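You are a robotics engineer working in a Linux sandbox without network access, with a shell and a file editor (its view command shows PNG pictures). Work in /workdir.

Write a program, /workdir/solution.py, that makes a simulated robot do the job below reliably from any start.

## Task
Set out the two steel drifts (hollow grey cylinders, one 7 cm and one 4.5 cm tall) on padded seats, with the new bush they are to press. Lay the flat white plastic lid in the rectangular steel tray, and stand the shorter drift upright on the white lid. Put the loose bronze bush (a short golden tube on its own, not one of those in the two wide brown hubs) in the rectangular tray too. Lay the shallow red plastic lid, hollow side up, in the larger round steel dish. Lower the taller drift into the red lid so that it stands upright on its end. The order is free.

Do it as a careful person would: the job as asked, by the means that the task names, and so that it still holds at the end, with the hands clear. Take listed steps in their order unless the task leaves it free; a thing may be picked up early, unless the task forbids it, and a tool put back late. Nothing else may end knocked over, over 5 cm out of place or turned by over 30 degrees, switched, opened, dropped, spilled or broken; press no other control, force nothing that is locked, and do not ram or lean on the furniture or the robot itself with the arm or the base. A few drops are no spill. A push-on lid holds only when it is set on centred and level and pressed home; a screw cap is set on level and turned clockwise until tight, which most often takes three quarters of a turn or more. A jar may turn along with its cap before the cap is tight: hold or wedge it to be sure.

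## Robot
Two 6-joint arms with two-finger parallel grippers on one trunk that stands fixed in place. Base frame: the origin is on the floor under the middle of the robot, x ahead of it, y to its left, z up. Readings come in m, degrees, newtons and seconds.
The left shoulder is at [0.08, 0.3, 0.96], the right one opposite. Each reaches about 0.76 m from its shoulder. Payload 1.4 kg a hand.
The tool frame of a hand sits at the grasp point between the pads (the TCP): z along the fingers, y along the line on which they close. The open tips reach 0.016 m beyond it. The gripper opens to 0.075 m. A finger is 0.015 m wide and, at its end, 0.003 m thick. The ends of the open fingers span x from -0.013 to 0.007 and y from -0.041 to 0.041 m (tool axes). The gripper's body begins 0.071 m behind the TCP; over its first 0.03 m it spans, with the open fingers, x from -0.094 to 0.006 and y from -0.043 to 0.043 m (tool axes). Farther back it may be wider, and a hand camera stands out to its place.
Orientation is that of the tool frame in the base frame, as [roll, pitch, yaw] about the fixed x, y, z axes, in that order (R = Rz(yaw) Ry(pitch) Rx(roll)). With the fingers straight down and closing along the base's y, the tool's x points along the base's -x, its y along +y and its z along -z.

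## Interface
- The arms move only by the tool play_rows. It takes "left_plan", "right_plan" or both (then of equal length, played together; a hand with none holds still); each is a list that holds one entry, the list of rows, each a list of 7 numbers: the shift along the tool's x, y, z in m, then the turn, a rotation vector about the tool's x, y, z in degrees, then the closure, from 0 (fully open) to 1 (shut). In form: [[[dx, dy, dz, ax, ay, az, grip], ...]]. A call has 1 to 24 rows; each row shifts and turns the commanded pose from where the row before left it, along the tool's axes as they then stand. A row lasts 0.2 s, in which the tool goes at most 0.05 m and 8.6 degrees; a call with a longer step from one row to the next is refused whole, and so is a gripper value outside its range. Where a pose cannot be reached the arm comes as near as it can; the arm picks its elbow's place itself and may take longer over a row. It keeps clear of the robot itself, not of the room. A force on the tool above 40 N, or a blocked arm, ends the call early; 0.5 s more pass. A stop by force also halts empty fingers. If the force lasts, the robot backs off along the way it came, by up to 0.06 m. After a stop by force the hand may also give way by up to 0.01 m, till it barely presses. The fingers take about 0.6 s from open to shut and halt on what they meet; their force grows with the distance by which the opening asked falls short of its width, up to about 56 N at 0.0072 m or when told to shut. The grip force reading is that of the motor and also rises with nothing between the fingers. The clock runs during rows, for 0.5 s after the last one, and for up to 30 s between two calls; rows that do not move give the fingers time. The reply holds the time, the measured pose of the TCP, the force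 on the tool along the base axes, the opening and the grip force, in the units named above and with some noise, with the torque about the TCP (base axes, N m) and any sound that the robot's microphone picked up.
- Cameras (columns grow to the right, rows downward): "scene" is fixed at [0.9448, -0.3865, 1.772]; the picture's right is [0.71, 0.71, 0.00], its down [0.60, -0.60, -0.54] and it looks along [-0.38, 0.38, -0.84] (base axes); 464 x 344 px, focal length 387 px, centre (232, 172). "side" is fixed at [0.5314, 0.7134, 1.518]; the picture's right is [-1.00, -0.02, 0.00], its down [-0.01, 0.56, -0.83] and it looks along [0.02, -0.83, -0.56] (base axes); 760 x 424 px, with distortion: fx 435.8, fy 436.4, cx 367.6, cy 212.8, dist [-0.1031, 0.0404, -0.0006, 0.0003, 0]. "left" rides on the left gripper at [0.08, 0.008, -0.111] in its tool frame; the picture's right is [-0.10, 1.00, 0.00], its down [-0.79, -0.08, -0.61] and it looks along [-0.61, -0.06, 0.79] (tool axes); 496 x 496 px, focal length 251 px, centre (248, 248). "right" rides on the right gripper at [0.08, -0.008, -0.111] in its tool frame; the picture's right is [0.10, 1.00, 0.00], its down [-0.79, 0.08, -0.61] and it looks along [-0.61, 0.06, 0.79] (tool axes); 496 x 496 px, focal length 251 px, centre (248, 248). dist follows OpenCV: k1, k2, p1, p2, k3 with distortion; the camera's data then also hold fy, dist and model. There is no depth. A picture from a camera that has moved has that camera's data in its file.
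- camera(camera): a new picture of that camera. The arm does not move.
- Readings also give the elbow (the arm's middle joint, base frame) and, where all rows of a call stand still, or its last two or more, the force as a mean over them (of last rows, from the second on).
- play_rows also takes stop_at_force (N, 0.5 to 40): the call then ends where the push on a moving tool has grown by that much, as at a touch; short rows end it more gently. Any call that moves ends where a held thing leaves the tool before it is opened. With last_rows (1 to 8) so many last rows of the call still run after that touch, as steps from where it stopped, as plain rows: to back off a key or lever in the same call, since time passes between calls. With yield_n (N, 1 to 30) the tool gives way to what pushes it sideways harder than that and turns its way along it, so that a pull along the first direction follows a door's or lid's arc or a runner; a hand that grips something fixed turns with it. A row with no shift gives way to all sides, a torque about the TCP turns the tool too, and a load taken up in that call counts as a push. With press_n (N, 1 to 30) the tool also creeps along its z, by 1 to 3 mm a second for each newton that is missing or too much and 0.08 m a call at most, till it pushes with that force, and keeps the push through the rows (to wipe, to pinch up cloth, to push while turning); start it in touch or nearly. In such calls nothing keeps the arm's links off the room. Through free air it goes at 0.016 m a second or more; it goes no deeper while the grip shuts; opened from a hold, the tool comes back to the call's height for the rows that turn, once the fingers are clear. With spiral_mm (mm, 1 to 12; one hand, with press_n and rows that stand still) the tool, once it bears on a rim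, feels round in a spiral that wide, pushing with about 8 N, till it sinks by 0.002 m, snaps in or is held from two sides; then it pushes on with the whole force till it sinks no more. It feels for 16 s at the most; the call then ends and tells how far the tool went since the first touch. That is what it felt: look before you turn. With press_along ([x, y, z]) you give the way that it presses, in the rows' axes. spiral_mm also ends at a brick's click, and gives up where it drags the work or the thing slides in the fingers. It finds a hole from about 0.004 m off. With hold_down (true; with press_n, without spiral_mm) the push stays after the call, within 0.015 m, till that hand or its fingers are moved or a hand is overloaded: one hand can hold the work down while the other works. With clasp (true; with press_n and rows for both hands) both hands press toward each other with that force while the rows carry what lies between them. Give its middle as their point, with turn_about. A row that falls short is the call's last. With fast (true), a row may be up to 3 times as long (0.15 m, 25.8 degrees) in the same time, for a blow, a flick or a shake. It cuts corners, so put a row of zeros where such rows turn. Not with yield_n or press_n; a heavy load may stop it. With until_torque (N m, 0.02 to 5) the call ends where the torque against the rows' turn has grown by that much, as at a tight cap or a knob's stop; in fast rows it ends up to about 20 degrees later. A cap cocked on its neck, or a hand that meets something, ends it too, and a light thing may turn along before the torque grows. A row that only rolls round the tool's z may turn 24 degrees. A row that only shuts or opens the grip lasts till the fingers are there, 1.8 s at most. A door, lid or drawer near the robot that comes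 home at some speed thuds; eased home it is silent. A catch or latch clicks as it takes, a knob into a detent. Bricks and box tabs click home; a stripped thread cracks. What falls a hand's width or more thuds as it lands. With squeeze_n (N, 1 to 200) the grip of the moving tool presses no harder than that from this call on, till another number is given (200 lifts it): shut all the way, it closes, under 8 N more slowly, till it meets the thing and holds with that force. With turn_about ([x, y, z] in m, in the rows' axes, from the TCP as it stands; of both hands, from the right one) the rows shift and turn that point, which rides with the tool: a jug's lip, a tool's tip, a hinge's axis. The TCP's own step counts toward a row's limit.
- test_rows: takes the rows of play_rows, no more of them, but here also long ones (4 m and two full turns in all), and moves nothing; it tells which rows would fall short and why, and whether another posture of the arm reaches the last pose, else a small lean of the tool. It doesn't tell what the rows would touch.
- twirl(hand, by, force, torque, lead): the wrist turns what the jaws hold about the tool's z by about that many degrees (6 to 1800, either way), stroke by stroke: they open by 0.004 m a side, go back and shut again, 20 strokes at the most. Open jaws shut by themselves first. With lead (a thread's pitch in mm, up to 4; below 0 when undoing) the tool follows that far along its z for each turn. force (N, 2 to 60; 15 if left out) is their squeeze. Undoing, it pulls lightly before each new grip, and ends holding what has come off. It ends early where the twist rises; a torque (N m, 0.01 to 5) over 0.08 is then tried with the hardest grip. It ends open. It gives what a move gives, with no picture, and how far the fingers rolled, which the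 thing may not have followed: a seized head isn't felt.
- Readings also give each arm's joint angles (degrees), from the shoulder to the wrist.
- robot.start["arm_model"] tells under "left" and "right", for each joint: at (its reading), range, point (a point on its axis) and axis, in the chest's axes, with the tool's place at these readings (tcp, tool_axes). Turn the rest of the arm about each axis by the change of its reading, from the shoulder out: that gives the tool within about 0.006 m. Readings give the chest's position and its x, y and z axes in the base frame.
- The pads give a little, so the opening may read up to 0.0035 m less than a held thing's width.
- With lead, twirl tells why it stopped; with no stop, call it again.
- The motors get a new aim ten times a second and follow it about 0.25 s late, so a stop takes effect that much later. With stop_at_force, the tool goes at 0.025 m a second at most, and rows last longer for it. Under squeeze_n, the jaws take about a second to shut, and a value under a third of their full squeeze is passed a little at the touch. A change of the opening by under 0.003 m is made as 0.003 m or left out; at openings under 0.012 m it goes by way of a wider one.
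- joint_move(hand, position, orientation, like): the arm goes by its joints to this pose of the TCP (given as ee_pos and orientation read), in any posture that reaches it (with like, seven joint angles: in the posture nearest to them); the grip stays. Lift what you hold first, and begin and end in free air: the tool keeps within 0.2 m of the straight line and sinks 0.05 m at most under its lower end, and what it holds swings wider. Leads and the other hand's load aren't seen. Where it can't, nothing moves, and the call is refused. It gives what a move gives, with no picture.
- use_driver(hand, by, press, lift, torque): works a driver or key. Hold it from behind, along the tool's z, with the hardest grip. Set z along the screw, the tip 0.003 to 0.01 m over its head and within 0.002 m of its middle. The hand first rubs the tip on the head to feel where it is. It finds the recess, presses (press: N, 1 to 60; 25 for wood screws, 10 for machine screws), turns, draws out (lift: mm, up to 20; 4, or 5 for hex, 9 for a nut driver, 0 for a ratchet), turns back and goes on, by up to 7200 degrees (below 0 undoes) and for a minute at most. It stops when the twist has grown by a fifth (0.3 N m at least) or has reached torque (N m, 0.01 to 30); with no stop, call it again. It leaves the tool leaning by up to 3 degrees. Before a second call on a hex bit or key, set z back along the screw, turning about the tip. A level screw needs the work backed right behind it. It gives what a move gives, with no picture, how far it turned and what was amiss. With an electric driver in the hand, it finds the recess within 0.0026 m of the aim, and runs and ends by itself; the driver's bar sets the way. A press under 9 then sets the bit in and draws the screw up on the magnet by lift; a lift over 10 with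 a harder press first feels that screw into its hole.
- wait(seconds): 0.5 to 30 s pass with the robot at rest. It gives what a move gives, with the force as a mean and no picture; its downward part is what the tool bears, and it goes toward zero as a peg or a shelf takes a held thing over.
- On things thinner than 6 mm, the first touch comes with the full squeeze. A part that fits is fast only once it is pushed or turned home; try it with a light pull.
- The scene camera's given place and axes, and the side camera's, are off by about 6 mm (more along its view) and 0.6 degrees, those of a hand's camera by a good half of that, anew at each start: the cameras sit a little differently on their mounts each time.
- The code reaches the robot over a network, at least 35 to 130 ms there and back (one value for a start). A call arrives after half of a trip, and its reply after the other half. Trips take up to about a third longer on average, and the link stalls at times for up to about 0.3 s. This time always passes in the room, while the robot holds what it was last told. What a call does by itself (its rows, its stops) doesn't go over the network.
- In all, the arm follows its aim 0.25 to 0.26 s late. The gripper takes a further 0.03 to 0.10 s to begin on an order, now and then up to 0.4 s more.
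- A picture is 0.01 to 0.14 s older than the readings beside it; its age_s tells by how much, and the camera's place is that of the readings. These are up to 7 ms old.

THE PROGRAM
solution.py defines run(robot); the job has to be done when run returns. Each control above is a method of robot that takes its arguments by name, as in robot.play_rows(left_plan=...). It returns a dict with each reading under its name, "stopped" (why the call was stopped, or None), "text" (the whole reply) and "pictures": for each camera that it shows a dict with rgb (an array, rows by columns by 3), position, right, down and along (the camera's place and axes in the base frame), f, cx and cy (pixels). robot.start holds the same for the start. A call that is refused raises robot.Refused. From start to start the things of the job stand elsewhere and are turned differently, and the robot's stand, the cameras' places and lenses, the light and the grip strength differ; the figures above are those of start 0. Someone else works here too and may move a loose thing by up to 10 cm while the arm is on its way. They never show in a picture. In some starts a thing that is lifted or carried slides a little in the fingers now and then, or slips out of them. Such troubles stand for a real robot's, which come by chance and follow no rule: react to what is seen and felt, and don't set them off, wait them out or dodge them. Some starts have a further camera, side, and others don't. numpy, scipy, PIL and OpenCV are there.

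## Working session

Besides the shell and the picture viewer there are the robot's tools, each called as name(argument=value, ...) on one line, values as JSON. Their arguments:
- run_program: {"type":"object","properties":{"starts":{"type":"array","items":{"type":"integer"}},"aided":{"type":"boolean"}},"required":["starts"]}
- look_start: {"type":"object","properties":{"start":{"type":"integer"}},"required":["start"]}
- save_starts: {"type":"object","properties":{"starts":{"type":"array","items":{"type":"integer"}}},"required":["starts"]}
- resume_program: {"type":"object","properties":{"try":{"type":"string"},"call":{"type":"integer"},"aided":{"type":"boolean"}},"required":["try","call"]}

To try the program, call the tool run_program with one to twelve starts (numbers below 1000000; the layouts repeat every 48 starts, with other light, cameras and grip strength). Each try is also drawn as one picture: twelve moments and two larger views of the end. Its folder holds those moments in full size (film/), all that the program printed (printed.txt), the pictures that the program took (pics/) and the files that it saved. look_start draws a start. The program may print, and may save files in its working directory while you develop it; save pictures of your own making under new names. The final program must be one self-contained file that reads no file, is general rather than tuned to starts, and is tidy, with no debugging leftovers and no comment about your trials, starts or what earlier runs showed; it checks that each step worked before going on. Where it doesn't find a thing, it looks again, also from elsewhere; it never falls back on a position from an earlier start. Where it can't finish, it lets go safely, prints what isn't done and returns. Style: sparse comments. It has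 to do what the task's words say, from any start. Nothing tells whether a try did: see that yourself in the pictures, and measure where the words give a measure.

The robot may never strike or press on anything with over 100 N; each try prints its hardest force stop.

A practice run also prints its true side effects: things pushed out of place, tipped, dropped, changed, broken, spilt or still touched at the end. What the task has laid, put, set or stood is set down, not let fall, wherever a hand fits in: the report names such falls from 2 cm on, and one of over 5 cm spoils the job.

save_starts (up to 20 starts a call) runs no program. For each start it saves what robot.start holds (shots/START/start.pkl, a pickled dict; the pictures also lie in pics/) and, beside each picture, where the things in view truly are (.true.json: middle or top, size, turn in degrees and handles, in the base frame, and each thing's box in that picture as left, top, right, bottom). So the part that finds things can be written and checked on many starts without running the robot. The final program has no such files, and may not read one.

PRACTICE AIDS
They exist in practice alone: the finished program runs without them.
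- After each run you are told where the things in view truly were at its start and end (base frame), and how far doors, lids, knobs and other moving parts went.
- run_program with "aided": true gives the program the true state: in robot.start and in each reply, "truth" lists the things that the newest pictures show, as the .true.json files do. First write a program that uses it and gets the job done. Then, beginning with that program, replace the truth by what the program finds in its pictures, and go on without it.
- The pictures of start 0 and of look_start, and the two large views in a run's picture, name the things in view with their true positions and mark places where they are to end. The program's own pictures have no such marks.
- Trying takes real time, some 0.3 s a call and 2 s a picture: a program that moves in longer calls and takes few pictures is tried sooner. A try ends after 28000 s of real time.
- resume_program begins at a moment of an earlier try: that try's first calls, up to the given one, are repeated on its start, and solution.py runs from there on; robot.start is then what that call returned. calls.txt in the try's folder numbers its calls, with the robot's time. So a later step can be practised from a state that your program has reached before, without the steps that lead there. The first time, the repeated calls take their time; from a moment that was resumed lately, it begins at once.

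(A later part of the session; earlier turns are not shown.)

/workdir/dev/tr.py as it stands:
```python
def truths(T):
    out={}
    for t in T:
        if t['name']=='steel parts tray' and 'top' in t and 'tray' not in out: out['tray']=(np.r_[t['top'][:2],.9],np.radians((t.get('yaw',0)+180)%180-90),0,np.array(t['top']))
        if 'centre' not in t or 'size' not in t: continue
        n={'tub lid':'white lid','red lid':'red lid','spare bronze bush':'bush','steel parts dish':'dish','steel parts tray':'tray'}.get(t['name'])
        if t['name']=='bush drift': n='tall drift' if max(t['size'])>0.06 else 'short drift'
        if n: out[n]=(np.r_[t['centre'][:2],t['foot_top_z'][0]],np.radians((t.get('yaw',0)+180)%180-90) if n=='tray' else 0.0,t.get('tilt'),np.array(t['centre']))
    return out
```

```bash
cd /workdir && wc -l solution.py src/* && cat dev/tidy.sh dev/mk.sh
```

```text
  1916 solution.py
   117 src/a_base.py
    82 src/b_view.py
   183 src/c_shapes.py
   298 src/d_world.py
    92 src/e_arm.py
   117 src/f_room.py
   388 src/g_plan.py
   191 src/h_find.py
   120 src/i_watch.py
   147 src/j_moves.py
   186 src/k_job.py
  3837 total
#!/bin/bash
cd /workdir
python3 - <<'PY'
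import glob,re
s=''
for f in sorted(glob.glob('src/[a-k]_*.py')): s+=open(f).read().strip('\n')+'\n\n\n'
s=re.sub(r'    def note\(self, \*a\):\n        pass\n\n','',s)
s=''.join(l for l in s.splitlines(True) if 'self.note(' not in l and 'world.finds' not in l)
s='"""Sets out two drifts on their padded seats, with the bush that they are to press."""\n'+s.rstrip('\n')+'\n'
open('solution.py','w').write(s); compile(s,'s','exec'); print(len(s.splitlines()),'lines')
PY
#!/bin/bash
cd /workdir
cat src/[a-k]_*.py dev/tr.py dev/xl.py "$@" > solution.py
```

```bash
cd /workdir && sed -n 1,520p solution.py
```

```text
"""Sets out two drifts on their padded seats, with the bush that they are to press."""
from collections import Counter, namedtuple
from contextlib import contextmanager
from copy import copy
from functools import lru_cache
from itertools import product

import cv2
import numpy as np
from scipy.linalg import block_diag
from scipy.ndimage import maximum_filter
from scipy.spatial.transform import Rotation

BENCH = 0.9
UP = np.array([0.0, 0.0, 1.0])
LEVEL = np.eye(3)
SIGN = {"left": 1, "right": -1}
CONTAINERS = ("tray", "dish")
SEATS = {"white lid": "tray", "bush": "tray", "short drift": "white lid", "red lid": "dish", "tall drift": "red lid"}

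# Arm: upper arm, forearm, wrist link, hand length, TCP offset from the roll axis.
L1, L2, L3, L4, OFFSET = 0.264, 0.2522, 0.0738, 0.1668, 0.0435
ELBOW_ZERO = 13.7
JOINT_RANGE = np.array([[-148, -88, 2, -88, -88, -118], [148, 118, 175, 88, 88, 118]])
MAX_GAP = 0.075


def rot(vector):
    return Rotation.from_rotvec(vector).as_matrix()


def rotvec(matrix):
    return Rotation.from_matrix(matrix).as_rotvec()


def unit(v):
    return v / (np.linalg.norm(v, axis=-1, keepdims=True) + 1e-12)


def dot(a, b):
    return (a * b).sum(-1)


def first(items):
    return items[0]


def heading(azimuth):
    return np.stack([np.cos(np.radians(azimuth)), np.sin(np.radians(azimuth)), np.zeros(np.shape(azimuth))], -1)


def attitude(azimuth, tilt, roll=0.0):
    """Tool axes for fingers that lean `tilt` degrees from straight down toward `azimuth`."""
    azimuth, tilt, roll = (np.radians(angle)[..., None] for angle in (azimuth, tilt, roll))
    return rot(UP * azimuth) @ rot([0, -1, 0] * tilt) @ np.diag([-1.0, 1.0, -1.0]) @ rot(UP * roll)


def tipped(azimuth, tilt):
    """Axes of a thing whose own axis leans `tilt` degrees from upright toward `azimuth`."""
    return rot(UP * np.radians(azimuth)) @ rot([0, np.radians(tilt), 0])


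def tilt_of(R):
    return np.degrees(np.arccos(np.clip(-R[..., 2, 2], -1, 1)))


def arm_base(side):
    return np.array([0.06, 0.3 * SIGN[side], 0.96])


def bearing(side, point):
    way = point - arm_base(side)
    return np.degrees(np.arctan2(way[..., 1], way[..., 0]))


def posture(side, p, R):
    """Joint angles (degrees), stretch left in the arm (m), and the joints' points and axes."""
    x, y, z = np.moveaxis(R, -1, 0)
    wrist = p - L4 * z - OFFSET * x
    yaw = bearing(side, wrist)
    out, across = heading(yaw), heading(yaw + 90)

    def in_plane(angle):
        return np.sin(angle)[..., None] * out + np.cos(angle)[..., None] * UP

    pitch = np.arctan2(dot(z, out), -z[..., 2])
    swing = np.arcsin(np.clip(dot(z, across), -1, 1))
    shoulder, hinge = arm_base(side) + 0.02 * out, wrist - L3 * in_plane(np.pi - pitch)
    r, h = dot(hinge - shoulder, out), (hinge - shoulder)[..., 2]
    bend = np.arccos(np.clip((r * r + h * h - L1 * L1 - L2 * L2) / (2 * L1 * L2), -1, 1))
    lean = np.arctan2(r, h) - np.arctan2(L2 * np.sin(bend), L1 + L2 * np.cos(bend))
    normal = in_plane(np.pi / 2 - pitch)
    roll = np.arctan2(dot(y, normal), -dot(x, normal))
    angles = np.degrees(np.stack([np.radians(yaw), lean, bend, np.pi - pitch - lean - bend, swing, roll], -1))
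    points = np.stack([arm_base(side) + 0 * out, shoulder, shoulder + L1 * in_plane(lean), hinge, wrist, wrist], -2)
    axes = np.stack([UP + 0 * out, across, across, across, normal, z], -2)
    return angles + [0, 0, ELBOW_ZERO, -ELBOW_ZERO, 0, 0], L1 + L2 - np.hypot(r, h), points, axes


def eased(side, p, R):
    """The poses with the fingers turned up as far as it takes to keep the elbow bent and the wrist off its stop."""
    for _ in range(4):
        angles, slack, _, axes = posture(side, p, R)
        turn = np.maximum((0.005 - slack) / 0.17, np.radians(angles[..., 3] - 83) / 1.5)
        R = rot(-axes[..., 1, :] * np.clip(turn, 0, 0.08)[..., None]) @ R
    return p, R


def swung(side, a, b, step):
    """Poses from a to b, on a straight line for the tool's place and for the wrist's joints."""
    start, end = posture(side, *a)[0], posture(side, *b)[0]
    count = int(max(np.linalg.norm(b[0] - a[0]) / step, np.linalg.norm((end - start)[4:]) / 5, abs(end - start)[0] / 5))
    share = np.linspace(0, 1, count + 2)[:, None]
    angles = start + share * (end - start)
    R = attitude(angles[:, 0], 180 - angles[:, 1:4].sum(1)) @ rot(np.radians(angles[:, 4:5]) * [-1, 0, 0])
    return a[0] + share * (b[0] - a[0]), R @ rot(np.radians(angles[:, 5:]) * UP)


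class View:
    """One picture, with its camera model and edge maps."""

    def __init__(self, name, picture):
        self.name, self.rgb = name, picture["rgb"]
        self.size = np.array(self.rgb.shape[1::-1])
        self.focal = np.array([picture["f"], picture.get("fy", picture["f"])])
        self.centre = np.array([picture["cx"], picture["cy"]]) - 0.5
        self.dist = picture.get("dist")
        axes = np.column_stack([picture["right"], picture["down"], picture["along"]])
        self.told = np.array(picture["position"], float), rot(rotvec(axes))
        self.pose, self.aligned = self.told, False
        self.hidden = np.zeros(self.rgb.shape[:2], np.uint8)
        self.log = np.log(self.rgb.astype(np.float32) + 25)
        self.smooth = cv2.GaussianBlur(self.log, (0, 0), 1.0)
        self.tensors = {}

    def project(self, points):
        local = (points - self.pose[0]) @ self.pose[1]
        xy = local[..., :2] / np.maximum(local[..., 2:], 1e-3)
        if self.dist is not None:
            r2 = np.minimum((xy ** 2).sum(-1, keepdims=True), 2.0)
            xy = xy * (1 + r2 * (self.dist[0] + r2 * (self.dist[1] + r2 * self.dist[4])))
        return xy * self.focal + self.centre

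    def outline(self, points, tangents):
        """Pixels and image normals of points on space curves."""
        pixels = self.project(points)
        along = unit(self.project(points + 1e-4 * tangents) - pixels)
        return pixels, np.stack([along[..., 1], -along[..., 0]], -1)

    def motion(self, points):
        """Pixel shift per metre that each point moves (n x 2 x 3)."""
        pixels = self.project(points)
        return np.stack([self.project(points + 1e-4 * e) - pixels for e in np.eye(3)], -1) * 1e4

    def read(self, image, pixels):
        flat = np.clip(pixels, -9, 9999).astype(np.float32).reshape(-1, 2)
        grid = np.pad(flat, ((0, -len(flat) % 512 + 512), (0, 0))).reshape(-1, 512, 2)
        values = cv2.remap(image, grid, None, cv2.INTER_LINEAR).reshape(-1, *image.shape[2:])
        return values[:len(flat)].reshape(pixels.shape[:-1] + image.shape[2:])

    def shows(self, pixels):
        inside = ((pixels > 2) & (pixels < self.size - 3)).all(-1)
        return inside & (self.read(self.hidden, pixels) == 0)

    def tensor(self, blur):
        """Colour gradient as (strength squared, and its cos and sin parts at twice its angle)."""
        if blur not in self.tensors:
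            smooth = cv2.GaussianBlur(self.log, (0, 0), blur)
            gx, gy = (cv2.Scharr(smooth, -1, *d) * (blur / 32) for d in ((1, 0), (0, 1)))
            xx, yy, xy = (gx * gx).mean(2), (gy * gy).mean(2), (gx * gy).mean(2)
            self.tensors[blur] = np.dstack([xx + yy, xx - yy, 2 * xy])
        return self.tensors[blur]

    def gradient(self, pixels, normals, blur):
        """Squared gradient in all, and its surplus along the normals over that across them."""
        t = self.read(self.tensor(blur), pixels)
        nx, ny = normals[..., 0], normals[..., 1]
        return t[..., 0], t[..., 1] * (nx * nx - ny * ny) + t[..., 2] * 2 * nx * ny

    def agreement(self, pixels, normals, blur, faint=0.02):
        """Near 1 where an edge runs as foreseen, 0 on average elsewhere."""
        total, aligned = self.gradient(pixels, normals, blur)
        cosine = aligned / (total + 1e-9)
        return total / (total + faint ** 2) * (np.exp(3 * (cosine - 1)) - 0.243) / 0.757

    def snap(self, pixels, normals, blur, span):
        """Distance along each normal to the likeliest edge, and that edge's weight."""
        steps = np.linspace(-span, span, 21)
        line = pixels[:, None] + steps[:, None] * normals[:, None]
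        total, aligned = self.gradient(line, normals[:, None], blur)
        strength = np.sqrt(np.maximum(aligned, 0)) * np.maximum(aligned, 0) / (total + 1e-9)
        mid = strength[:, 1:-1]
        peaks = (mid >= strength[:, :-2]) & (mid > strength[:, 2:])
        merit = peaks * np.sqrt(mid) * np.exp(-(steps[1:-1] / span) ** 2)
        rows, best = np.arange(len(pixels)), merit.argmax(1) + 1
        a, b, c = (strength[rows, best + k] for k in (-1, 0, 1))
        fine = np.clip(0.5 * (a - c) / np.minimum(a - 2 * b + c, -1e-9), -0.5, 0.5)
        return steps[best] + fine * span / 10, (merit.max(1) > 0) * b * b / (b * b + 0.02 ** 2)


# Radius, height, and the rings (radius, height, part) that show as edges.
SHAPES = {
    "tray": (0.075, 0.056, [(0.075, 0.056, "back"), (0.075, 0.054, "near"), (0.070, 0.056, "mouth"),
                            (0.063, 0.0, "foot")]),
    "dish": (0.074, 0.042, [(0.074, 0.042, "back"), (0.074, 0.041, "near"), (0.063, 0.0125, "floor"),
                            (0.063, 0.0107, "foot")]),
    "red lid": (0.034, 0.012, [(0.034, 0.0118, "back"), (0.033, 0.0115, "near"), (0.0275, 0.002, "floor"),
                               (0.030, 0.0, "foot")]),
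    "white lid": (0.0445, 0.005, [(0.0445, 0.005, "back"), (0.040, 0.005, "far"), (0.0445, 0.0045, "near"),
                                  (0.0445, 0.0, "foot")]),
    "bush": (0.014, 0.02, [(0.014, 0.02, "back"), (0.011, 0.0195, "mouth"), (0.014, 0.0, "foot"),
                           (0.014, 0.02, "sides")]),
    "short drift": (0.018, 0.045, [(0.0178, 0.0443, "back"), (0.0175, 0.044, "near"), (0.0127, 0.0445, "mouth"),
                                   (0.018, 0.0126, "groove"), (0.0178, 0.0, "foot"), (0.018, 0.044, "sides")]),
    "tall drift": (0.016, 0.07, [(0.0155, 0.0697, "back"), (0.0155, 0.0693, "near"), (0.0113, 0.0697, "mouth"),
                                 (0.016, 0.0197, "groove"), (0.016, 0.0, "foot"), (0.016, 0.069, "sides")]),
}
UNDERSIDES = {name: [ring for ring in SHAPES[name][2] if ring[2] != "mouth"] for name in ("short drift", "tall drift")}
UNDERSIDES["red lid"] = [(0.030, 0.012, "back"), (0.030, 0.012, "near"), (0.034, 0.0, "foot")]
LENGTHWISE = {"sides": ((-1, 1), 0.004), "streaks": ((-0.5, -0.17, 0.17, 0.5), 0.009)}
TRAY_EXTRA, TRAY_CORE = 0.02, 0.055

# Straight edges of a finger in the tool frame, y counted from the pad.
FINGER_EDGES = np.array([[[0.0059, 0.0, 0.0093], [0.0087, 0.0, -0.0477]],
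                         [[-0.0153, 0.0, 0.0033], [-0.0382, 0.0, -0.0307]],
                         [[0.0058, 0.0042, 0.0103], [0.0058, 0.0078, -0.0097]],
                         [[0.0058, 0.0096, -0.0147], [0.0058, 0.0213, -0.0427]]])


def ring(name, radius, count):
    """Points and outward normals round a thing's footprint, in its own plane."""
    angles = (np.arange(count) + 0.5) * 2 * np.pi / count
    normals = np.column_stack([np.cos(angles), np.sin(angles), np.zeros(count)])
    if name != "tray":
        return radius * normals, normals
    core = np.array([TRAY_CORE, TRAY_CORE + TRAY_EXTRA, 0.0])
    nearest = np.clip(0.115 * normals / abs(normals).max(1, keepdims=True) * [0.7, 0.87, 0], -core, core)
    normals = unit(0.115 * normals / abs(normals).max(1, keepdims=True) * [0.7, 0.87, 0] - nearest)
    return nearest + (radius - TRAY_CORE) * normals, normals


def beyond_rim(name, local):
    """How far points, given in a thing's own frame, lie outside its rim."""
    if name != "tray":
        return np.hypot(local[..., 0], local[..., 1]) - SHAPES[name][0]
    d = abs(local[..., :2]) - [TRAY_CORE, TRAY_CORE + TRAY_EXTRA]
    return np.linalg.norm(np.maximum(d, 0), axis=-1) + np.minimum(d.max(-1), 0) + TRAY_CORE - SHAPES[name][0]


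def screened(name, points, eye):
    """Which points a thing hides from the eye, all in the thing's own frame."""
    radius, top, _ = SHAPES[name]
    ways = unit(eye - points)
    nearest, span = dot(-points, ways), 1.4 * radius + top
    faces = np.sort(([[0], [top]] - points[:, 2]) / (ways[:, 2] + 1e-9), 0)
    enter, leave = np.maximum(faces[0], np.maximum(nearest - span, 0)), np.minimum(faces[1], nearest + span)
    outside = beyond_rim(name, points + np.linspace(enter, leave, 24)[..., None] * ways)
    return (enter < leave) & (outside.min(0) < -0.001) & ((outside.max(0) > -0.001) | (faces[0] > 0.002))


def contour(name, eye, streaks=False):
    """Points and tangents of the edges seen from the eye, and which are on the outline, in the thing's own frame."""
    girth, top, rings = SHAPES[name]
    shift, mirror = np.zeros(3), np.ones(3)
    if eye[2] < top / 2:
        shift[2], mirror[2] = top, -1
        rings = [(r, top - h if part == "groove" else h, part) for r, h, part in UNDERSIDES.get(name, rings)]
    eye = shift + mirror * eye
    points, tangents, outer = [], [], []
    steep = unit(eye - top * UP)[2] > 0.1
    for radius, height, part in rings + [(girth, top, "streaks")] * streaks:
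        if part in LENGTHWISE:
            shares, pitch = LENGTHWISE[part]
            angles = np.arctan2(eye[1], eye[0]) + np.array(shares) * np.arccos(min(1, radius / np.hypot(*eye[:2])))
            p = np.array([[radius * np.cos(a), radius * np.sin(a), z] for a in angles for z in np.arange(0.003, height, pitch)])
            t, keep = np.tile(UP, (len(p), 1)), True
        else:
            p, normals = ring(name, radius, 8 * int(2 + radius * 100))
            p, t = p + height * UP, np.cross(UP, normals)
            near = dot(eye - p, normals) > 0
            keep = ~screened(name, p, eye) if part == "floor" else {
                "back": ~near & (eye[2] > height), "far": ~near & steep, "mouth": steep}.get(part, near)
        keep = keep & (abs(dot(unit(eye - p), t)) < 0.92)
        points.append(p[keep])
        tangents.append(t[keep])
        outer += [part in ("back", "foot", "sides")] * keep.sum()
    return shift + mirror * np.vstack(points), np.vstack(tangents), np.array(outer, bool)


def middle(name, frame):
    return frame[0] + frame[1][..., 2] * SHAPES[name][1] / 2


# Weights for: edges as foreseen; inside redder, yellower, brighter than outside; contrast; lightness; being in view.
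LOOKS = {
    "tray": (20, 0, 0, 0, 6, 0, -14),
    "dish": (18, 0, 0, 0, 10, 0, -14),
    "red lid": (15, 12, 0, 0, 0, 0, -12),
    "white lid": (12, 0, 11, 0, 10, 15, -16),
    "bush": (15, 0, 15, 0, 0, 0, -11),
    "short drift": (17, 0, 0, -4, 6, 0, -12),
    "tall drift": (22, 0, 0, 0, 0, 0, -5),
    "fallen drift": (22, 0, 0, 0, 0, 0, -4),
}


def streaked(name, axes):
    """A fallen drift mirrors what is round it, in streaks along its length."""
    return bool("drift" in name and abs(axes[2, 2]) < 0.9)


def looks(name, axes):
    return np.array(LOOKS["fallen drift" if streaked(name, axes) else name], float)


def traits(view, middles, points, tangents, outer, step):
    """What the picture shows along a thing's contour, summed for each place where it might be."""
    pixels, normals = view.outline(points, tangents)
    scale = view.focal[0] / np.linalg.norm(np.median(middles, 0) - view.pose[0])
    seen = view.shows(pixels) & ((points - view.pose[0]) @ view.pose[1][:, 2] > 0.03)
    edges = view.agreement(pixels, normals, np.clip(round(1.2 * scale * step) / 2, 1, 3))
    pixels, normals = pixels[:, outer], normals[:, outer]
    inward = view.project(middles)[:, None] - pixels
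    normals = normals * np.sign(dot(normals, inward))[..., None] * max(1.8, 0.004 * scale)
    inside, outside = view.read(view.smooth, pixels + normals), view.read(view.smooth, pixels - normals)
    red, green, blue = np.moveaxis(inside - outside, -1, 0)
    light = (red + green + blue) / 3
    colours = np.tanh([(red - green) / 0.25, (green - blue) / 0.2, light / 0.2, abs(light) / 0.15, inside.mean(-1) - 4.8])
    colours = (colours * seen[:, outer]).sum(-1) * len(outer) / max(1, outer.sum())
    return np.column_stack([(edges * seen).sum(1), *colours, seen.sum(1)])


def finger_contour(gap):
    share = np.linspace(0, 1, 14)[:, None, None]
    points = (FINGER_EDGES[:, 0] * (1 - share) + FINGER_EDGES[:, 1] * share).reshape(-1, 3) + [0, gap / 2, 0]
    tangents = np.tile(unit(FINGER_EDGES[:, 1] - FINGER_EDGES[:, 0]), (14, 1))
    return np.vstack([points, points * [1, -1, 1]]), np.vstack([tangents, tangents * [1, -1, 1]])


def gripper_parts(gap):
    """Corner points of the two fingers and of the body, in the tool frame."""
    finger = np.array([[0.007, 0, 0.016], [0.007, 0.004, 0.016], [-0.013, 0, 0.016], [-0.013, 0.004, 0.016],
                       [0.007, 0.028, -0.05], [0.008, 0.028, -0.07], [0.008, 0, -0.07], [-0.06, 0, -0.06]])
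    finger = finger + [0, gap / 2, 0]
    body = np.array([[x, y, z] for x in (0.008, -0.094) for y in (-0.06, 0.06) for z in (-0.062, -0.12)])
    return finger, finger * [1, -1, 1], body


def settle(measure, x, information, passes):
    """Fit parameters to edges. `measure(x, blur, span)` gives offsets, weights and their Jacobian."""
    mean = np.zeros_like(x)
    for blur, span in passes:
        offsets, weights, J = measure(x, blur, span)
        step = np.zeros_like(x)
        for _ in range(5):
            w = weights / (1 + ((offsets - J @ step) / (span / 3)) ** 2)
            total = J.T @ (J * w[:, None]) + information
            step = np.linalg.solve(total, J.T @ (w * offsets) - information @ (x - mean))
        x = x + step
    return x, total


def calibrate_mount(view, mount, gap):
    """The hand camera's true place and axes in the tool frame, from the fingers in its picture."""
    points, tangents = finger_contour(gap)
    view.pose = mount
    pixels, normals = view.outline(points, tangents)
    shifts = np.mgrid[-9:10, -8:9, -9:10].reshape(3, -1).T * 0.001
    trial = pixels - np.einsum("nij,kj->kni", view.motion(points), shifts)
    merit = view.agreement(trial, normals, 1.5).sum(1) - 0.5 * (shifts ** 2).sum(1) / 0.003 ** 2

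    def measure(x, blur, span):
        view.pose = mount[0] + x[:3], rot(x[3:]) @ mount[1]
        pixels, normals = view.outline(points, tangents)
        g = np.einsum("ni,nij->nj", normals, view.motion(points))
        offsets, weights = view.snap(pixels, normals, blur, span)
        return offsets, 2 * weights, -np.hstack([g, np.cross(points - view.pose[0], g)])

    prior = np.diag(np.repeat([0.003, 0.005], 3) ** -2.0)
    x, _ = settle(measure, np.r_[shifts[merit.argmax()], 0, 0, 0], prior, [(1.5, 4), (1, 3), (1, 2), (0.8, 1.5)])
    return mount[0] + x[:3], rot(x[3:]) @ mount[1]


CARRIERS = {name: ("tray", "dish", "white lid", "red lid") for name in SHAPES}
CARRIERS.update({"tray": (), "dish": (), "white lid": ("tray", "dish"), "red lid": ("tray", "dish")})
PASSES = [(1.5, 5), (1.0, 3), (1.0, 2)]
DOUBT = -0.5


class World:
    """Gaussian estimate of where the things are and of how far each camera is off."""

    def __init__(self, start):
        self.slot, spread = {}, []
        fixed = [name for name in start["pictures"] if name not in SIGN]
        blocks = [(name, [0.1, 0.1, 0.1]) for name in SHAPES]
        blocks += [(name, [0.006] * 3 + [0.009] * 3) for name in fixed]
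        blocks += [(side, [0.008, 0.005, 0.006, *np.radians([0.7, 0.7, 1.5, 3.5, 2.5, 2.5])]) for side in SIGN]
        for name, sigma in blocks:
            self.slot[name] = slice(len(spread), len(spread) + len(sigma))
            spread += sigma
        self.fixed = fixed
        self.x, self.cov = np.zeros(len(spread)), np.diag(np.square(spread))
        self.level, self.stance, self.lost_at, self.edge, self.backdrop = {}, {}, {}, {}, {}
        self.told_mount, self.mount, self.last_seen = {}, {}, {}
        for side in SIGN:
            view = View(side, start["pictures"][side])
            p, R = reading(start, side)
            self.told_mount[side] = R.T @ (view.told[0] - p), R.T @ view.told[1]
            self.mount[side] = calibrate_mount(view, self.told_mount[side], start[side + "_finger_gap"])

    def frame(self, name, x=None):
        state = (self.x if x is None else x)[self.slot[name]]
        return np.r_[state[:2], self.level[name]], rot(UP * state[2]) @ self.stance[name]

    def place(self, name):
        return self.frame(name)[0]

    def upright(self, name):
        return name in self.level and self.stance[name][2, 2] > 0.99

    def past_edge(self, points):
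        y, x = np.transpose(sorted(self.edge.values()) or [(0.0, 0.0)])
        return points[..., 0] - np.interp(points[..., 1], y, x)

    def surface(self, points, name):
        """Height of what a thing would stand on at these places."""
        height = np.full(points.shape[:-1], BENCH)
        for other in CARRIERS[name]:
            if self.upright(other):
                origin, axes = self.frame(other)
                over = beyond_rim(other, (points - origin) @ axes) < -0.004
                height = np.where(over, np.maximum(height, origin[2] + floor_of(other)), height)
        return height

    def seat(self, name):
        """The thing that this one rests on or in, if any."""
        points = placed(self.frame(name), body_points(name))
        lowest = np.r_[points.mean(0)[:2], points[:, 2].min()]
        for other in filter(self.upright, CARRIERS[name]):
            origin, axes = self.frame(other)
            if abs(lowest[2] - origin[2] - floor_of(other)) < 0.001 and beyond_rim(other, (lowest - origin) @ axes) < 0:
                return other
        return None

    @contextmanager
    def without(self, name):
        """Plan for a while as if a thing were gone."""
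        kept = self.x.copy(), self.cov.copy(), dict(self.level), dict(self.stance)
        del self.level[name]
        yield
        self.x, self.cov, self.level, self.stance = kept

    def assume(self, name, place, axes, sigma):
        """Start the estimate of a thing afresh."""
        s = self.slot[name]
        self.x[s], self.level[name], self.stance[name] = [place[0], place[1], 0], place[2], axes
        self.cov[s, :] = self.cov[:, s] = 0
        self.cov[s, s] = np.diag([sigma ** 2, sigma ** 2, (sigma / 0.1) ** 2])

    def loosen(self, name, sigma):
        """Allow for a thing having been nudged, or for an arm's error having changed."""
        s = self.slot[name]
        spread = [sigma] * 3 + [0] * 3 + [3 * sigma] * 3 if name in SIGN else [sigma, sigma, 8 * sigma]
        self.cov[s, s] += np.diag(np.square(spread))

    def forget(self, name):
        for other in [n for n in self.level if self.seat(n) == name]:
            self.forget(other)
        if name in self.level:
            self.lost_at.setdefault(name, self.place(name))
            del self.level[name]

    def twist_map(self, side, p, R):
        """Shift and turn of the tool per unit of each of the arm's errors."""
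        _, _, points, axes = posture(side, p, R)
        along = np.stack([np.cross(axes[..., 1, :], UP), axes[..., 1, :], axes[..., 0, :]], -2)
        return np.block([[along, 0 * along], [np.cross(axes, p[..., None, :] - points), axes]]).swapaxes(-1, -2)

    def true_tool(self, side, p, R, x=None):
        twist = self.twist_map(side, p, R) @ (self.x if x is None else x)[self.slot[side]]
        return p + twist[:3], rot(twist[3:]) @ R

    def read_tool(self, side, p, R):
        """The reading at which the tool truly has this pose."""
        q, Q = p, R
        for _ in range(3):
            twist = self.twist_map(side, q, Q) @ self.x[self.slot[side]]
            q, Q = p - twist[..., :3], rot(-twist[..., 3:]) @ R
        return q, Q

    def told_tool(self, view):
        offset, axes = self.told_mount[view.name]
        R = view.told[1] @ axes.T
        return view.told[0] - R @ offset, R

    def aim(self, view, x):
        """Give the view its pose under the state x; return its pivot and twist map."""
        if view.name not in SIGN:
            error = x[self.slot[view.name]]
            view.pose = view.told[0] + error[:3], rot(error[3:]) @ view.told[1]
            return view.pose[0], np.eye(6)
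        told = self.told_tool(view)
        p, R = self.true_tool(view.name, *told, x)
        offset, axes = self.mount[view.name]
        view.pose = p + R @ offset, R @ axes
        return p, self.twist_map(view.name, *told)

    def in_sight(self, view, points, name, x=None):
        """Which points of a thing lie before the camera with no other thing in the way."""
        eye = view.pose[0]
        keep = (points - eye) @ view.pose[1][:, 2] > 0.03
        for other in self.level:
            if other != name:
                origin, axes = self.frame(other, x)
                keep &= ~screened(other, (points - origin) @ axes, (eye - origin) @ axes)
        return keep

    def exposed(self, view, name, origin, axes, x=None, streaks=False):
        """The contour of a thing at this place that no other thing hides, and the whole contour's size."""
```

```bash
cd /workdir && cat src/e_arm.py src/i_watch.py src/j_moves.py
```

```text
Hold = namedtuple("Hold", "name width frame goals")
BACKLASH = np.radians([0.07, 0.55, 0.15, 0.35, 0.25, 0.28])


def blend(a, b, share):
    return a[0] + share * (b[0] - a[0]), rot(share * rotvec(b[1] @ a[1].T)) @ a[1]


def between(a, b, step):
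    count = int(np.ceil(max(np.linalg.norm(b[0] - a[0]) / step, np.linalg.norm(rotvec(b[1] @ a[1].T)) / 0.09, 1)))
    return [blend(a, b, (k + 1) / count) for k in range(count)]


class Arm:
    """Moves one hand to true poses, working off the sag and friction that its readings show."""

    def __init__(self, robot, world, side):
        self.robot, self.world, self.side = robot, world, side
        self.reply = robot.start
        self.command = self.goal = self.read()
        self.lead = np.zeros(6)
        self.grip = 0.0
        self.holds = None

    def read(self):
        return reading(self.reply, self.side)

    def pose(self):
        return self.world.true_tool(self.side, *self.read())

    @property
    def gap(self):
        return self.reply[self.side + "_finger_gap"]

    def play(self, poses, **options):
        """Send commanded poses as rows; false if the robot stopped early or did not follow."""
        poses = [q for a, b in zip([self.command] + poses, poses) for q in between(a, b, 0.048)]
        for k in range(0, len(poses), 24):
            part = poses[k:k + 24]
            rows = [[*(Q.T @ (p - q)), *np.degrees(rotvec(Q.T @ R)), self.grip] for (q, Q), (p, R) in zip([self.command] + part, part)]
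            self.reply = self.robot.play_rows(**{self.side + "_plan": [np.array(rows).tolist()]}, **options)
            self.command = part[-1]
            if self.reply["stopped"] or np.linalg.norm(self.command[0] - self.read()[0]) > 0.075:
                self.command = self.goal = self.read()
                self.lead = np.zeros(6)
                return False
        return True

    def leading(self, pose):
        """The pose that the motors must aim at for the friction in the joints to leave the tool at this one."""
        _, _, points, axes = posture(self.side, *pose)
        return pose[0] + self.lead @ np.cross(axes, pose[0] - points), rot(self.lead @ axes) @ pose[1]

    def stride(self, pose):
        """Near full stretch the elbow must swing fast, so the tool goes slowly."""
        slack = min(posture(self.side, *q)[1] for q in (pose, self.world.true_tool(self.side, *pose)))
        return 0.003 + 0.3 * max(0, slack)

    def travel(self, start, goals, step, rest):
        p, R = self.leading(start)
        shift, turn = self.command[0] - p, self.command[1] @ R.T
        path, angles, poses = [start], posture(self.side, *start)[0], []
        for a, b in zip([start] + goals, goals):
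            for pose in between(a, b, step):
                path += between(path[-1], pose, min(self.stride(path[-1]), self.stride(pose)))
        for pose in path[1:]:
            before, angles = angles, posture(self.side, *pose)[0]
            self.lead = np.clip(self.lead + 8 * np.radians(angles - before), -BACKLASH, BACKLASH)
            p, R = self.leading(pose)
            poses.append((p + shift, turn @ R))
        self.goal = goals[-1]
        return self.play(list(zip(*eased(self.side, *stacked(poses + poses[-1:] * rest)))))

    def move(self, *poses, step=0.03, tolerance=None):
        """Go through free air along true poses."""
        goals = [self.world.read_tool(self.side, *pose) for pose in poses]
        done = self.travel(self.read(), goals, step, 2 if tolerance else 0)
        for _ in range(4 if tolerance else 0):
            if not done or np.linalg.norm(self.goal[0] - self.read()[0]) < tolerance:
                break
            done = self.travel(self.read(), goals[-1:], step, 1)
        return done

    def push(self, *poses, step=0.005):
        """Go on from the last goal, so that what the hand touches holds it back softly."""
        return self.travel(self.goal, [self.world.read_tool(self.side, *pose) for pose in poses], step, 1)

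    def set_gap(self, gap, **options):
        self.grip = float(np.clip(1 - gap / MAX_GAP, 0, 1))
        return self.play([self.command], **options)


# Where a hand looks from: ahead of its start, out from the middle, and its azimuth inward.
VANTAGES = [(0.08, 0.19, 8), (0.14, 0.12, 12), (0.04, 0.3, -4), (0.1, 0.06, 0)]


def peering(arm, place):
    """The steepest pose over a place that the arm reaches with ease, if there is one."""
    poses = [(np.r_[place[:2], BENCH + 0.14], attitude(bearing(arm.side, place), tilt)) for tilt in range(25, 65, 5)]
    return next((pose for pose in poses if reach(arm, pose) > 0.012), None)


class Setback(Exception):
    """A step did not work; the things must be looked for again."""


class Watcher:
    """Moves the hands through free air and keeps the estimate of the world up to date."""

    def __init__(self, robot):
        self.robot, self.world = robot, World(robot.start)
        self.arms = {side: Arm(robot, self.world, side) for side in SIGN}
        self.home = {side: (arm.pose()[0] + [-0.03, 0, 0.18], attitude(0, 40)) for side, arm in self.arms.items()}
        self.doubts, self.odds, self.dropped = Counter(), Counter(), set()

    def note(self, *a):
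        pass

    def at_large(self):
        return [name for name in SHAPES if all(not arm.holds or arm.holds.name != name for arm in self.arms.values())]

    def missing(self):
        return [name for name in self.at_large() if name not in self.world.level]

    def load(self, arm):
        return load_points(arm.holds.name, arm.holds.frame) if arm.holds else None

    def holding(self, arm):
        return arm.holds and 0.8 * arm.holds.width - 0.001 < arm.gap < arm.holds.width + 0.001

    def check_hold(self, arm):
        if arm.holds and not self.holding(arm):
            raise Setback(f"the {arm.holds.name} is not between the fingers")

    def go(self, arm, *poses, **options):
        if not arm.move(*poses, **options):
            raise Setback(f"the {arm.side} hand was stopped")
        self.check_hold(arm)

    def cross(self, arm, target):
        """Bring the hand over a pose, nowhere higher than the things on the way require."""
        start, load = arm.pose(), self.load(arm)
        step = 0.015 if arm.holds else 0.025
        p, R = swung(arm.side, start, target, step)
        lowest = (R[:, 2] @ np.vstack(hand_points(MAX_GAP) + ((load,) if arm.holds else ())).T).min(1)
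        height, free = np.maximum(p[:, 2], BENCH + 0.12 - lowest), True
        for level in BENCH + np.arange(0.11, 0.075 if self.missing() else 0.015, -0.005):
            trial = np.maximum(p[:, 2], level - lowest)
            free = free & (room(self.world, raised(arm, (p, R), trial), arm.gap, load) > 0.016)
            height[free] = trial[free]
        apart = np.linalg.norm(p[:, None, :2] - p[:, :2], axis=-1)
        height = (height - np.maximum(apart - step, 0)).max(1)
        self.go(arm, *zip(*raised(arm, (p, R), height)), step=0.031)

    def picture(self, camera):
        """A new view, with the robot and what it holds masked out."""
        view = View(camera, self.robot.camera(camera=camera)["pictures"][camera])
        if camera in SIGN:
            arm = self.arms[camera]
            self.world.mask_hand(view, arm.gap)
            if arm.holds:
                hide(view, self.load(arm), 6)
            return view
        self.world.aim(view, self.world.x)
        ball = 0.04 * np.vstack([np.eye(3), -np.eye(3)])
        for arm in self.arms.values():
            joints = posture(arm.side, *arm.pose())[2][:5]
            joints = np.vstack([joints, placed(arm.pose(), np.array([[-OFFSET, 0, -0.1]]))])
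            for part in [np.vstack([a + ball, b + ball]) for a, b in zip(joints, joints[1:])]:
                hide(view, part)
            for part in gripper_parts(arm.gap):
                hide(view, placed(arm.pose(), part))
        return view

    def watch(self, arm):
        return self.world.update(self.picture(arm.side))

    def confirm(self, arm, *names):
        """Look again, and give up the step if one of these things has gone from its place."""
        for name in names:
            self.world.loosen(name, 0.002)
        odds = self.watch(arm)
        for name in names:
            if odds.get(name, 0) < DOUBT - max(0, self.doubts[name] - 1):
                self.doubts[name] += 1
                raise Setback(f"the {name} is not where it was")

    def rise(self):
        for side, arm in self.arms.items():
            self.go(arm, (self.home[side][0] - 0.09 * UP, attitude(0, 10)), self.home[side])

    def survey(self, vantage):
        """Look at the whole bench with every camera."""
        ahead, out, inward = vantage
        views = []
        for side, arm in self.arms.items():
            place = np.array([self.home[side][0][0] + 0.03 + ahead, out * SIGN[side], BENCH + 0.17])
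            self.cross(arm, (place, attitude(-inward * SIGN[side], 35)))
            views.append(self.picture(side))
            for place in self.world.lost_at.values():
                pose = peering(arm, place - (0.11 - ahead / 2) * heading(bearing(side, place)))
                if pose and SIGN[side] * place[1] > -0.2:
                    self.cross(arm, pose)
                    views.append(self.picture(side))
            self.cross(arm, self.home[side])
            self.world.loosen(side, 0.004)
        views = [self.picture(camera) for camera in self.world.fixed] + views
        for name in self.world.level:
            self.world.loosen(name, 0.002)
        self.odds = take_stock(self.world, views, self.at_large())


class Handler(Watcher):
    """The single moves: taking, carrying and setting down."""

    def descend(self, arm, pose, heights):
        """Come down toward a pose in steps, each of which mends the error of the last."""
        for height in heights:
            if arm.pose()[0][2] - pose[0][2] > height:
                self.go(arm, above(arm, pose, height), step=0.006)

    def bear_down(self, arm, pose, give):
        """Lower the hand from about this pose until something holds it up by `give`."""
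        for depth in np.arange(give - 0.002, give + 0.016, 0.003):
            if not arm.push(shifted(pose, -depth * UP), step=0.004) or arm.read()[0][2] - arm.goal[0][2] > give:
                return

    def grasp(self, arm, name, width, squeeze, goals):
        arm.set_gap(0, squeeze_n=squeeze)
        arm.holds = Hold(name, width, squared(name, in_tool(arm.pose(), self.world.frame(name)), width), goals)
        del self.world.level[name]
        self.check_hold(arm)

    def release(self, arm, gap, spot, axes):
        name, arm.holds = arm.holds.name, None
        arm.set_gap(gap)
        self.dropped.discard(name)
        self.world.assume(name, resting(self.world, name, spot, axes), axes, 0.005)
        if self.world.seat(name):
            self.world.loosen(self.world.seat(name), 0.003)

    def take(self, arm, name, way, goals):
        held = in_tool(way.pose, self.world.frame(name))

        def look():
            self.confirm(arm, name)
            return tool_at(self.world.frame(name), held)

        arm.set_gap(way.gap, squeeze_n=200)
        self.cross(arm, shifted(way.pose, way.entry + 0.04 * UP))
        pose = look()
        self.cross(arm, shifted(pose, way.entry))
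        self.go(arm, shifted(pose, way.entry), step=0.015, tolerance=0.002)
        pose = look()
        if room(self.world, pose, way.gap, swept(way.gap), [name]) < -0.008:
            raise Setback(f"no room to take the {name}")
        self.go(arm, shifted(pose, 0.003 * UP), step=0.01, tolerance=0.0015)
        self.go(arm, pose, step=0.01)
        self.grasp(arm, name, way.width, GRIPS[name].squeeze, goals)
        self.go(arm, raised(arm, pose, pose[0][2] + 0.02), step=0.006, tolerance=0.004)
        self.watch(arm)

    def bring(self, arm):
        """Carry what the hand holds over the first of its goals that has room; return that goal and the final pose."""
        name, width, held, goals = arm.holds

        def plan():
            for make in (*goals, last_resort):
                goal = make(arm, name)
                score, pose = plan_lay(arm, held, goal) if name == "white lid" else plan_set(arm, name, held, width, goal)
                self.note("plan", name, make.__name__, score, pose)
                if score > -0.006:
                    return goal, pose
            raise Setback(f"no room to put the {name} down")

        self.cross(arm, above(arm, plan()[1], 0.03))
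        self.confirm(arm, *CONTAINERS)
        goal, pose = plan()
        self.cross(arm, above(arm, pose, 0.03))
        return goal, pose

    def set_down(self, arm):
        name, width, held, _ = arm.holds
        goal, pose = self.bring(arm)
        self.descend(arm, pose, (0.03, 0.022))
        self.watch(arm)
        self.descend(arm, pose, (0.014, 0.008, 0.003))
        points = placed(pose, self.load(arm))
        if points[:, 2].min() - self.world.surface(points.mean(0), name) < 0.003:
            self.bear_down(arm, pose, 0.012 if "drift" in name else 0.005)
        else:
            self.go(arm, pose, step=0.005)
        self.check_hold(arm)
        x, y, z = pose[1] @ held[1][:, 2]
        axes = LEVEL if abs(z) > 0.7 else tipped(np.degrees(np.arctan2(y, x)), 90)
        self.release(arm, leaving(name, width, goal), placed(arm.pose(), self.load(arm)).mean(0), axes)
        self.go(arm, pose, run_up(pose), overhead(arm, run_up(pose)), step=0.01)
        self.watch(arm)

    def draw_to_edge(self, arm):
        """Hook the white lid from behind and draw it until it overhangs the bench."""
        arm.set_gap(HOOK_GAP, squeeze_n=200)
        self.cross(arm, shifted(plan_hook(arm)[1], 0.06 * UP))
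        self.confirm(arm, "white lid")
        score, pose = plan_hook(arm)
        if score < -0.002:
            raise Setback("no room to draw the white lid to the edge")
        lid = self.world.place("white lid")
        self.cross(arm, shifted(pose, 0.02 * UP))
        self.go(arm, shifted(pose, 0.02 * UP), step=0.015, tolerance=0.002)
        self.confirm(arm, "white lid")
        pose = shifted(pose, self.world.place("white lid") - lid)
        self.go(arm, shifted(pose, 0.008 * UP), step=0.005, tolerance=0.002)
        self.bear_down(arm, pose, 0.005)
        pressed, back, drawn = self.world.true_tool(arm.side, *arm.goal), -forward(pose), 0.0
        for _ in range(4):
            p, R = arm.pose()
            lid = p + R @ TIP + hook_lead(tilt_of(R)) * back
            left = (self.world.past_edge(lid) - LID_INSET - 0.002) / -back[0]
            if left < 0.002:
                break
            drawn += left
            arm.push(shifted(pressed, drawn * back))
        arm.push((p - 0.004 * back + 0.003 * UP, R))
        self.go(arm, (p - 0.008 * back + 0.03 * UP, R), step=0.01)
        self.world.assume("white lid", np.r_[lid[:2], BENCH], LEVEL, 0.005)
        self.cross(arm, (lid * [1, 1, 0] - 0.07 * heading(0) + (BENCH + 0.08) * UP, attitude(0, 50)))
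        self.confirm(arm, "white lid")

    def pinch(self, arm, goals):
        """Take the white lid by its overhang."""
        score, pose = plan_pinch(arm)
        self.note("pinch", score, pose)
        if score < 0:
            raise Setback("no room to pinch the white lid")
        arm.set_gap(PINCH_GAP, squeeze_n=200)
        self.cross(arm, shifted(backed(pose), 0.05 * UP))
        self.confirm(arm, "white lid")
        R = pose[1]
        pose = pinching(self.world, np.degrees(np.arctan2(R[1, 2], R[0, 2])), tilt_of(R), 90 * np.sign(R[2, 1]))
        self.go(arm, backed(pose), step=0.015, tolerance=0.003)
        self.go(arm, pose, step=0.008, tolerance=0.002)
        self.grasp(arm, "white lid", SHAPES["white lid"][1], 40, goals)
        arm.holds = arm.holds._replace(frame=pinched(np.sign(R[2, 1]), arm.holds.frame[0][2]))
        self.go(arm, shifted(pose, 0.035 * UP), step=0.008)

    def lay(self, arm):
        """Rest the white lid's far edge and let it slip off the lower finger."""
        _, pose = self.bring(arm)
        self.descend(arm, pose, (0.03, 0.018, 0.008))
        self.bear_down(arm, pose, 0.004)
        self.check_hold(arm)
        p, R = arm.pose()
        self.release(arm, SLIP_GAP, p + R @ arm.holds.frame[0] + LID_RADIUS * (R[:, 2] - forward((p, R))), LEVEL)
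        self.go(arm, slid_out((p, R)), step=0.003)
        self.go(arm, overhead(arm, slid_out((p, R))), step=0.015)
        self.watch(arm)
```

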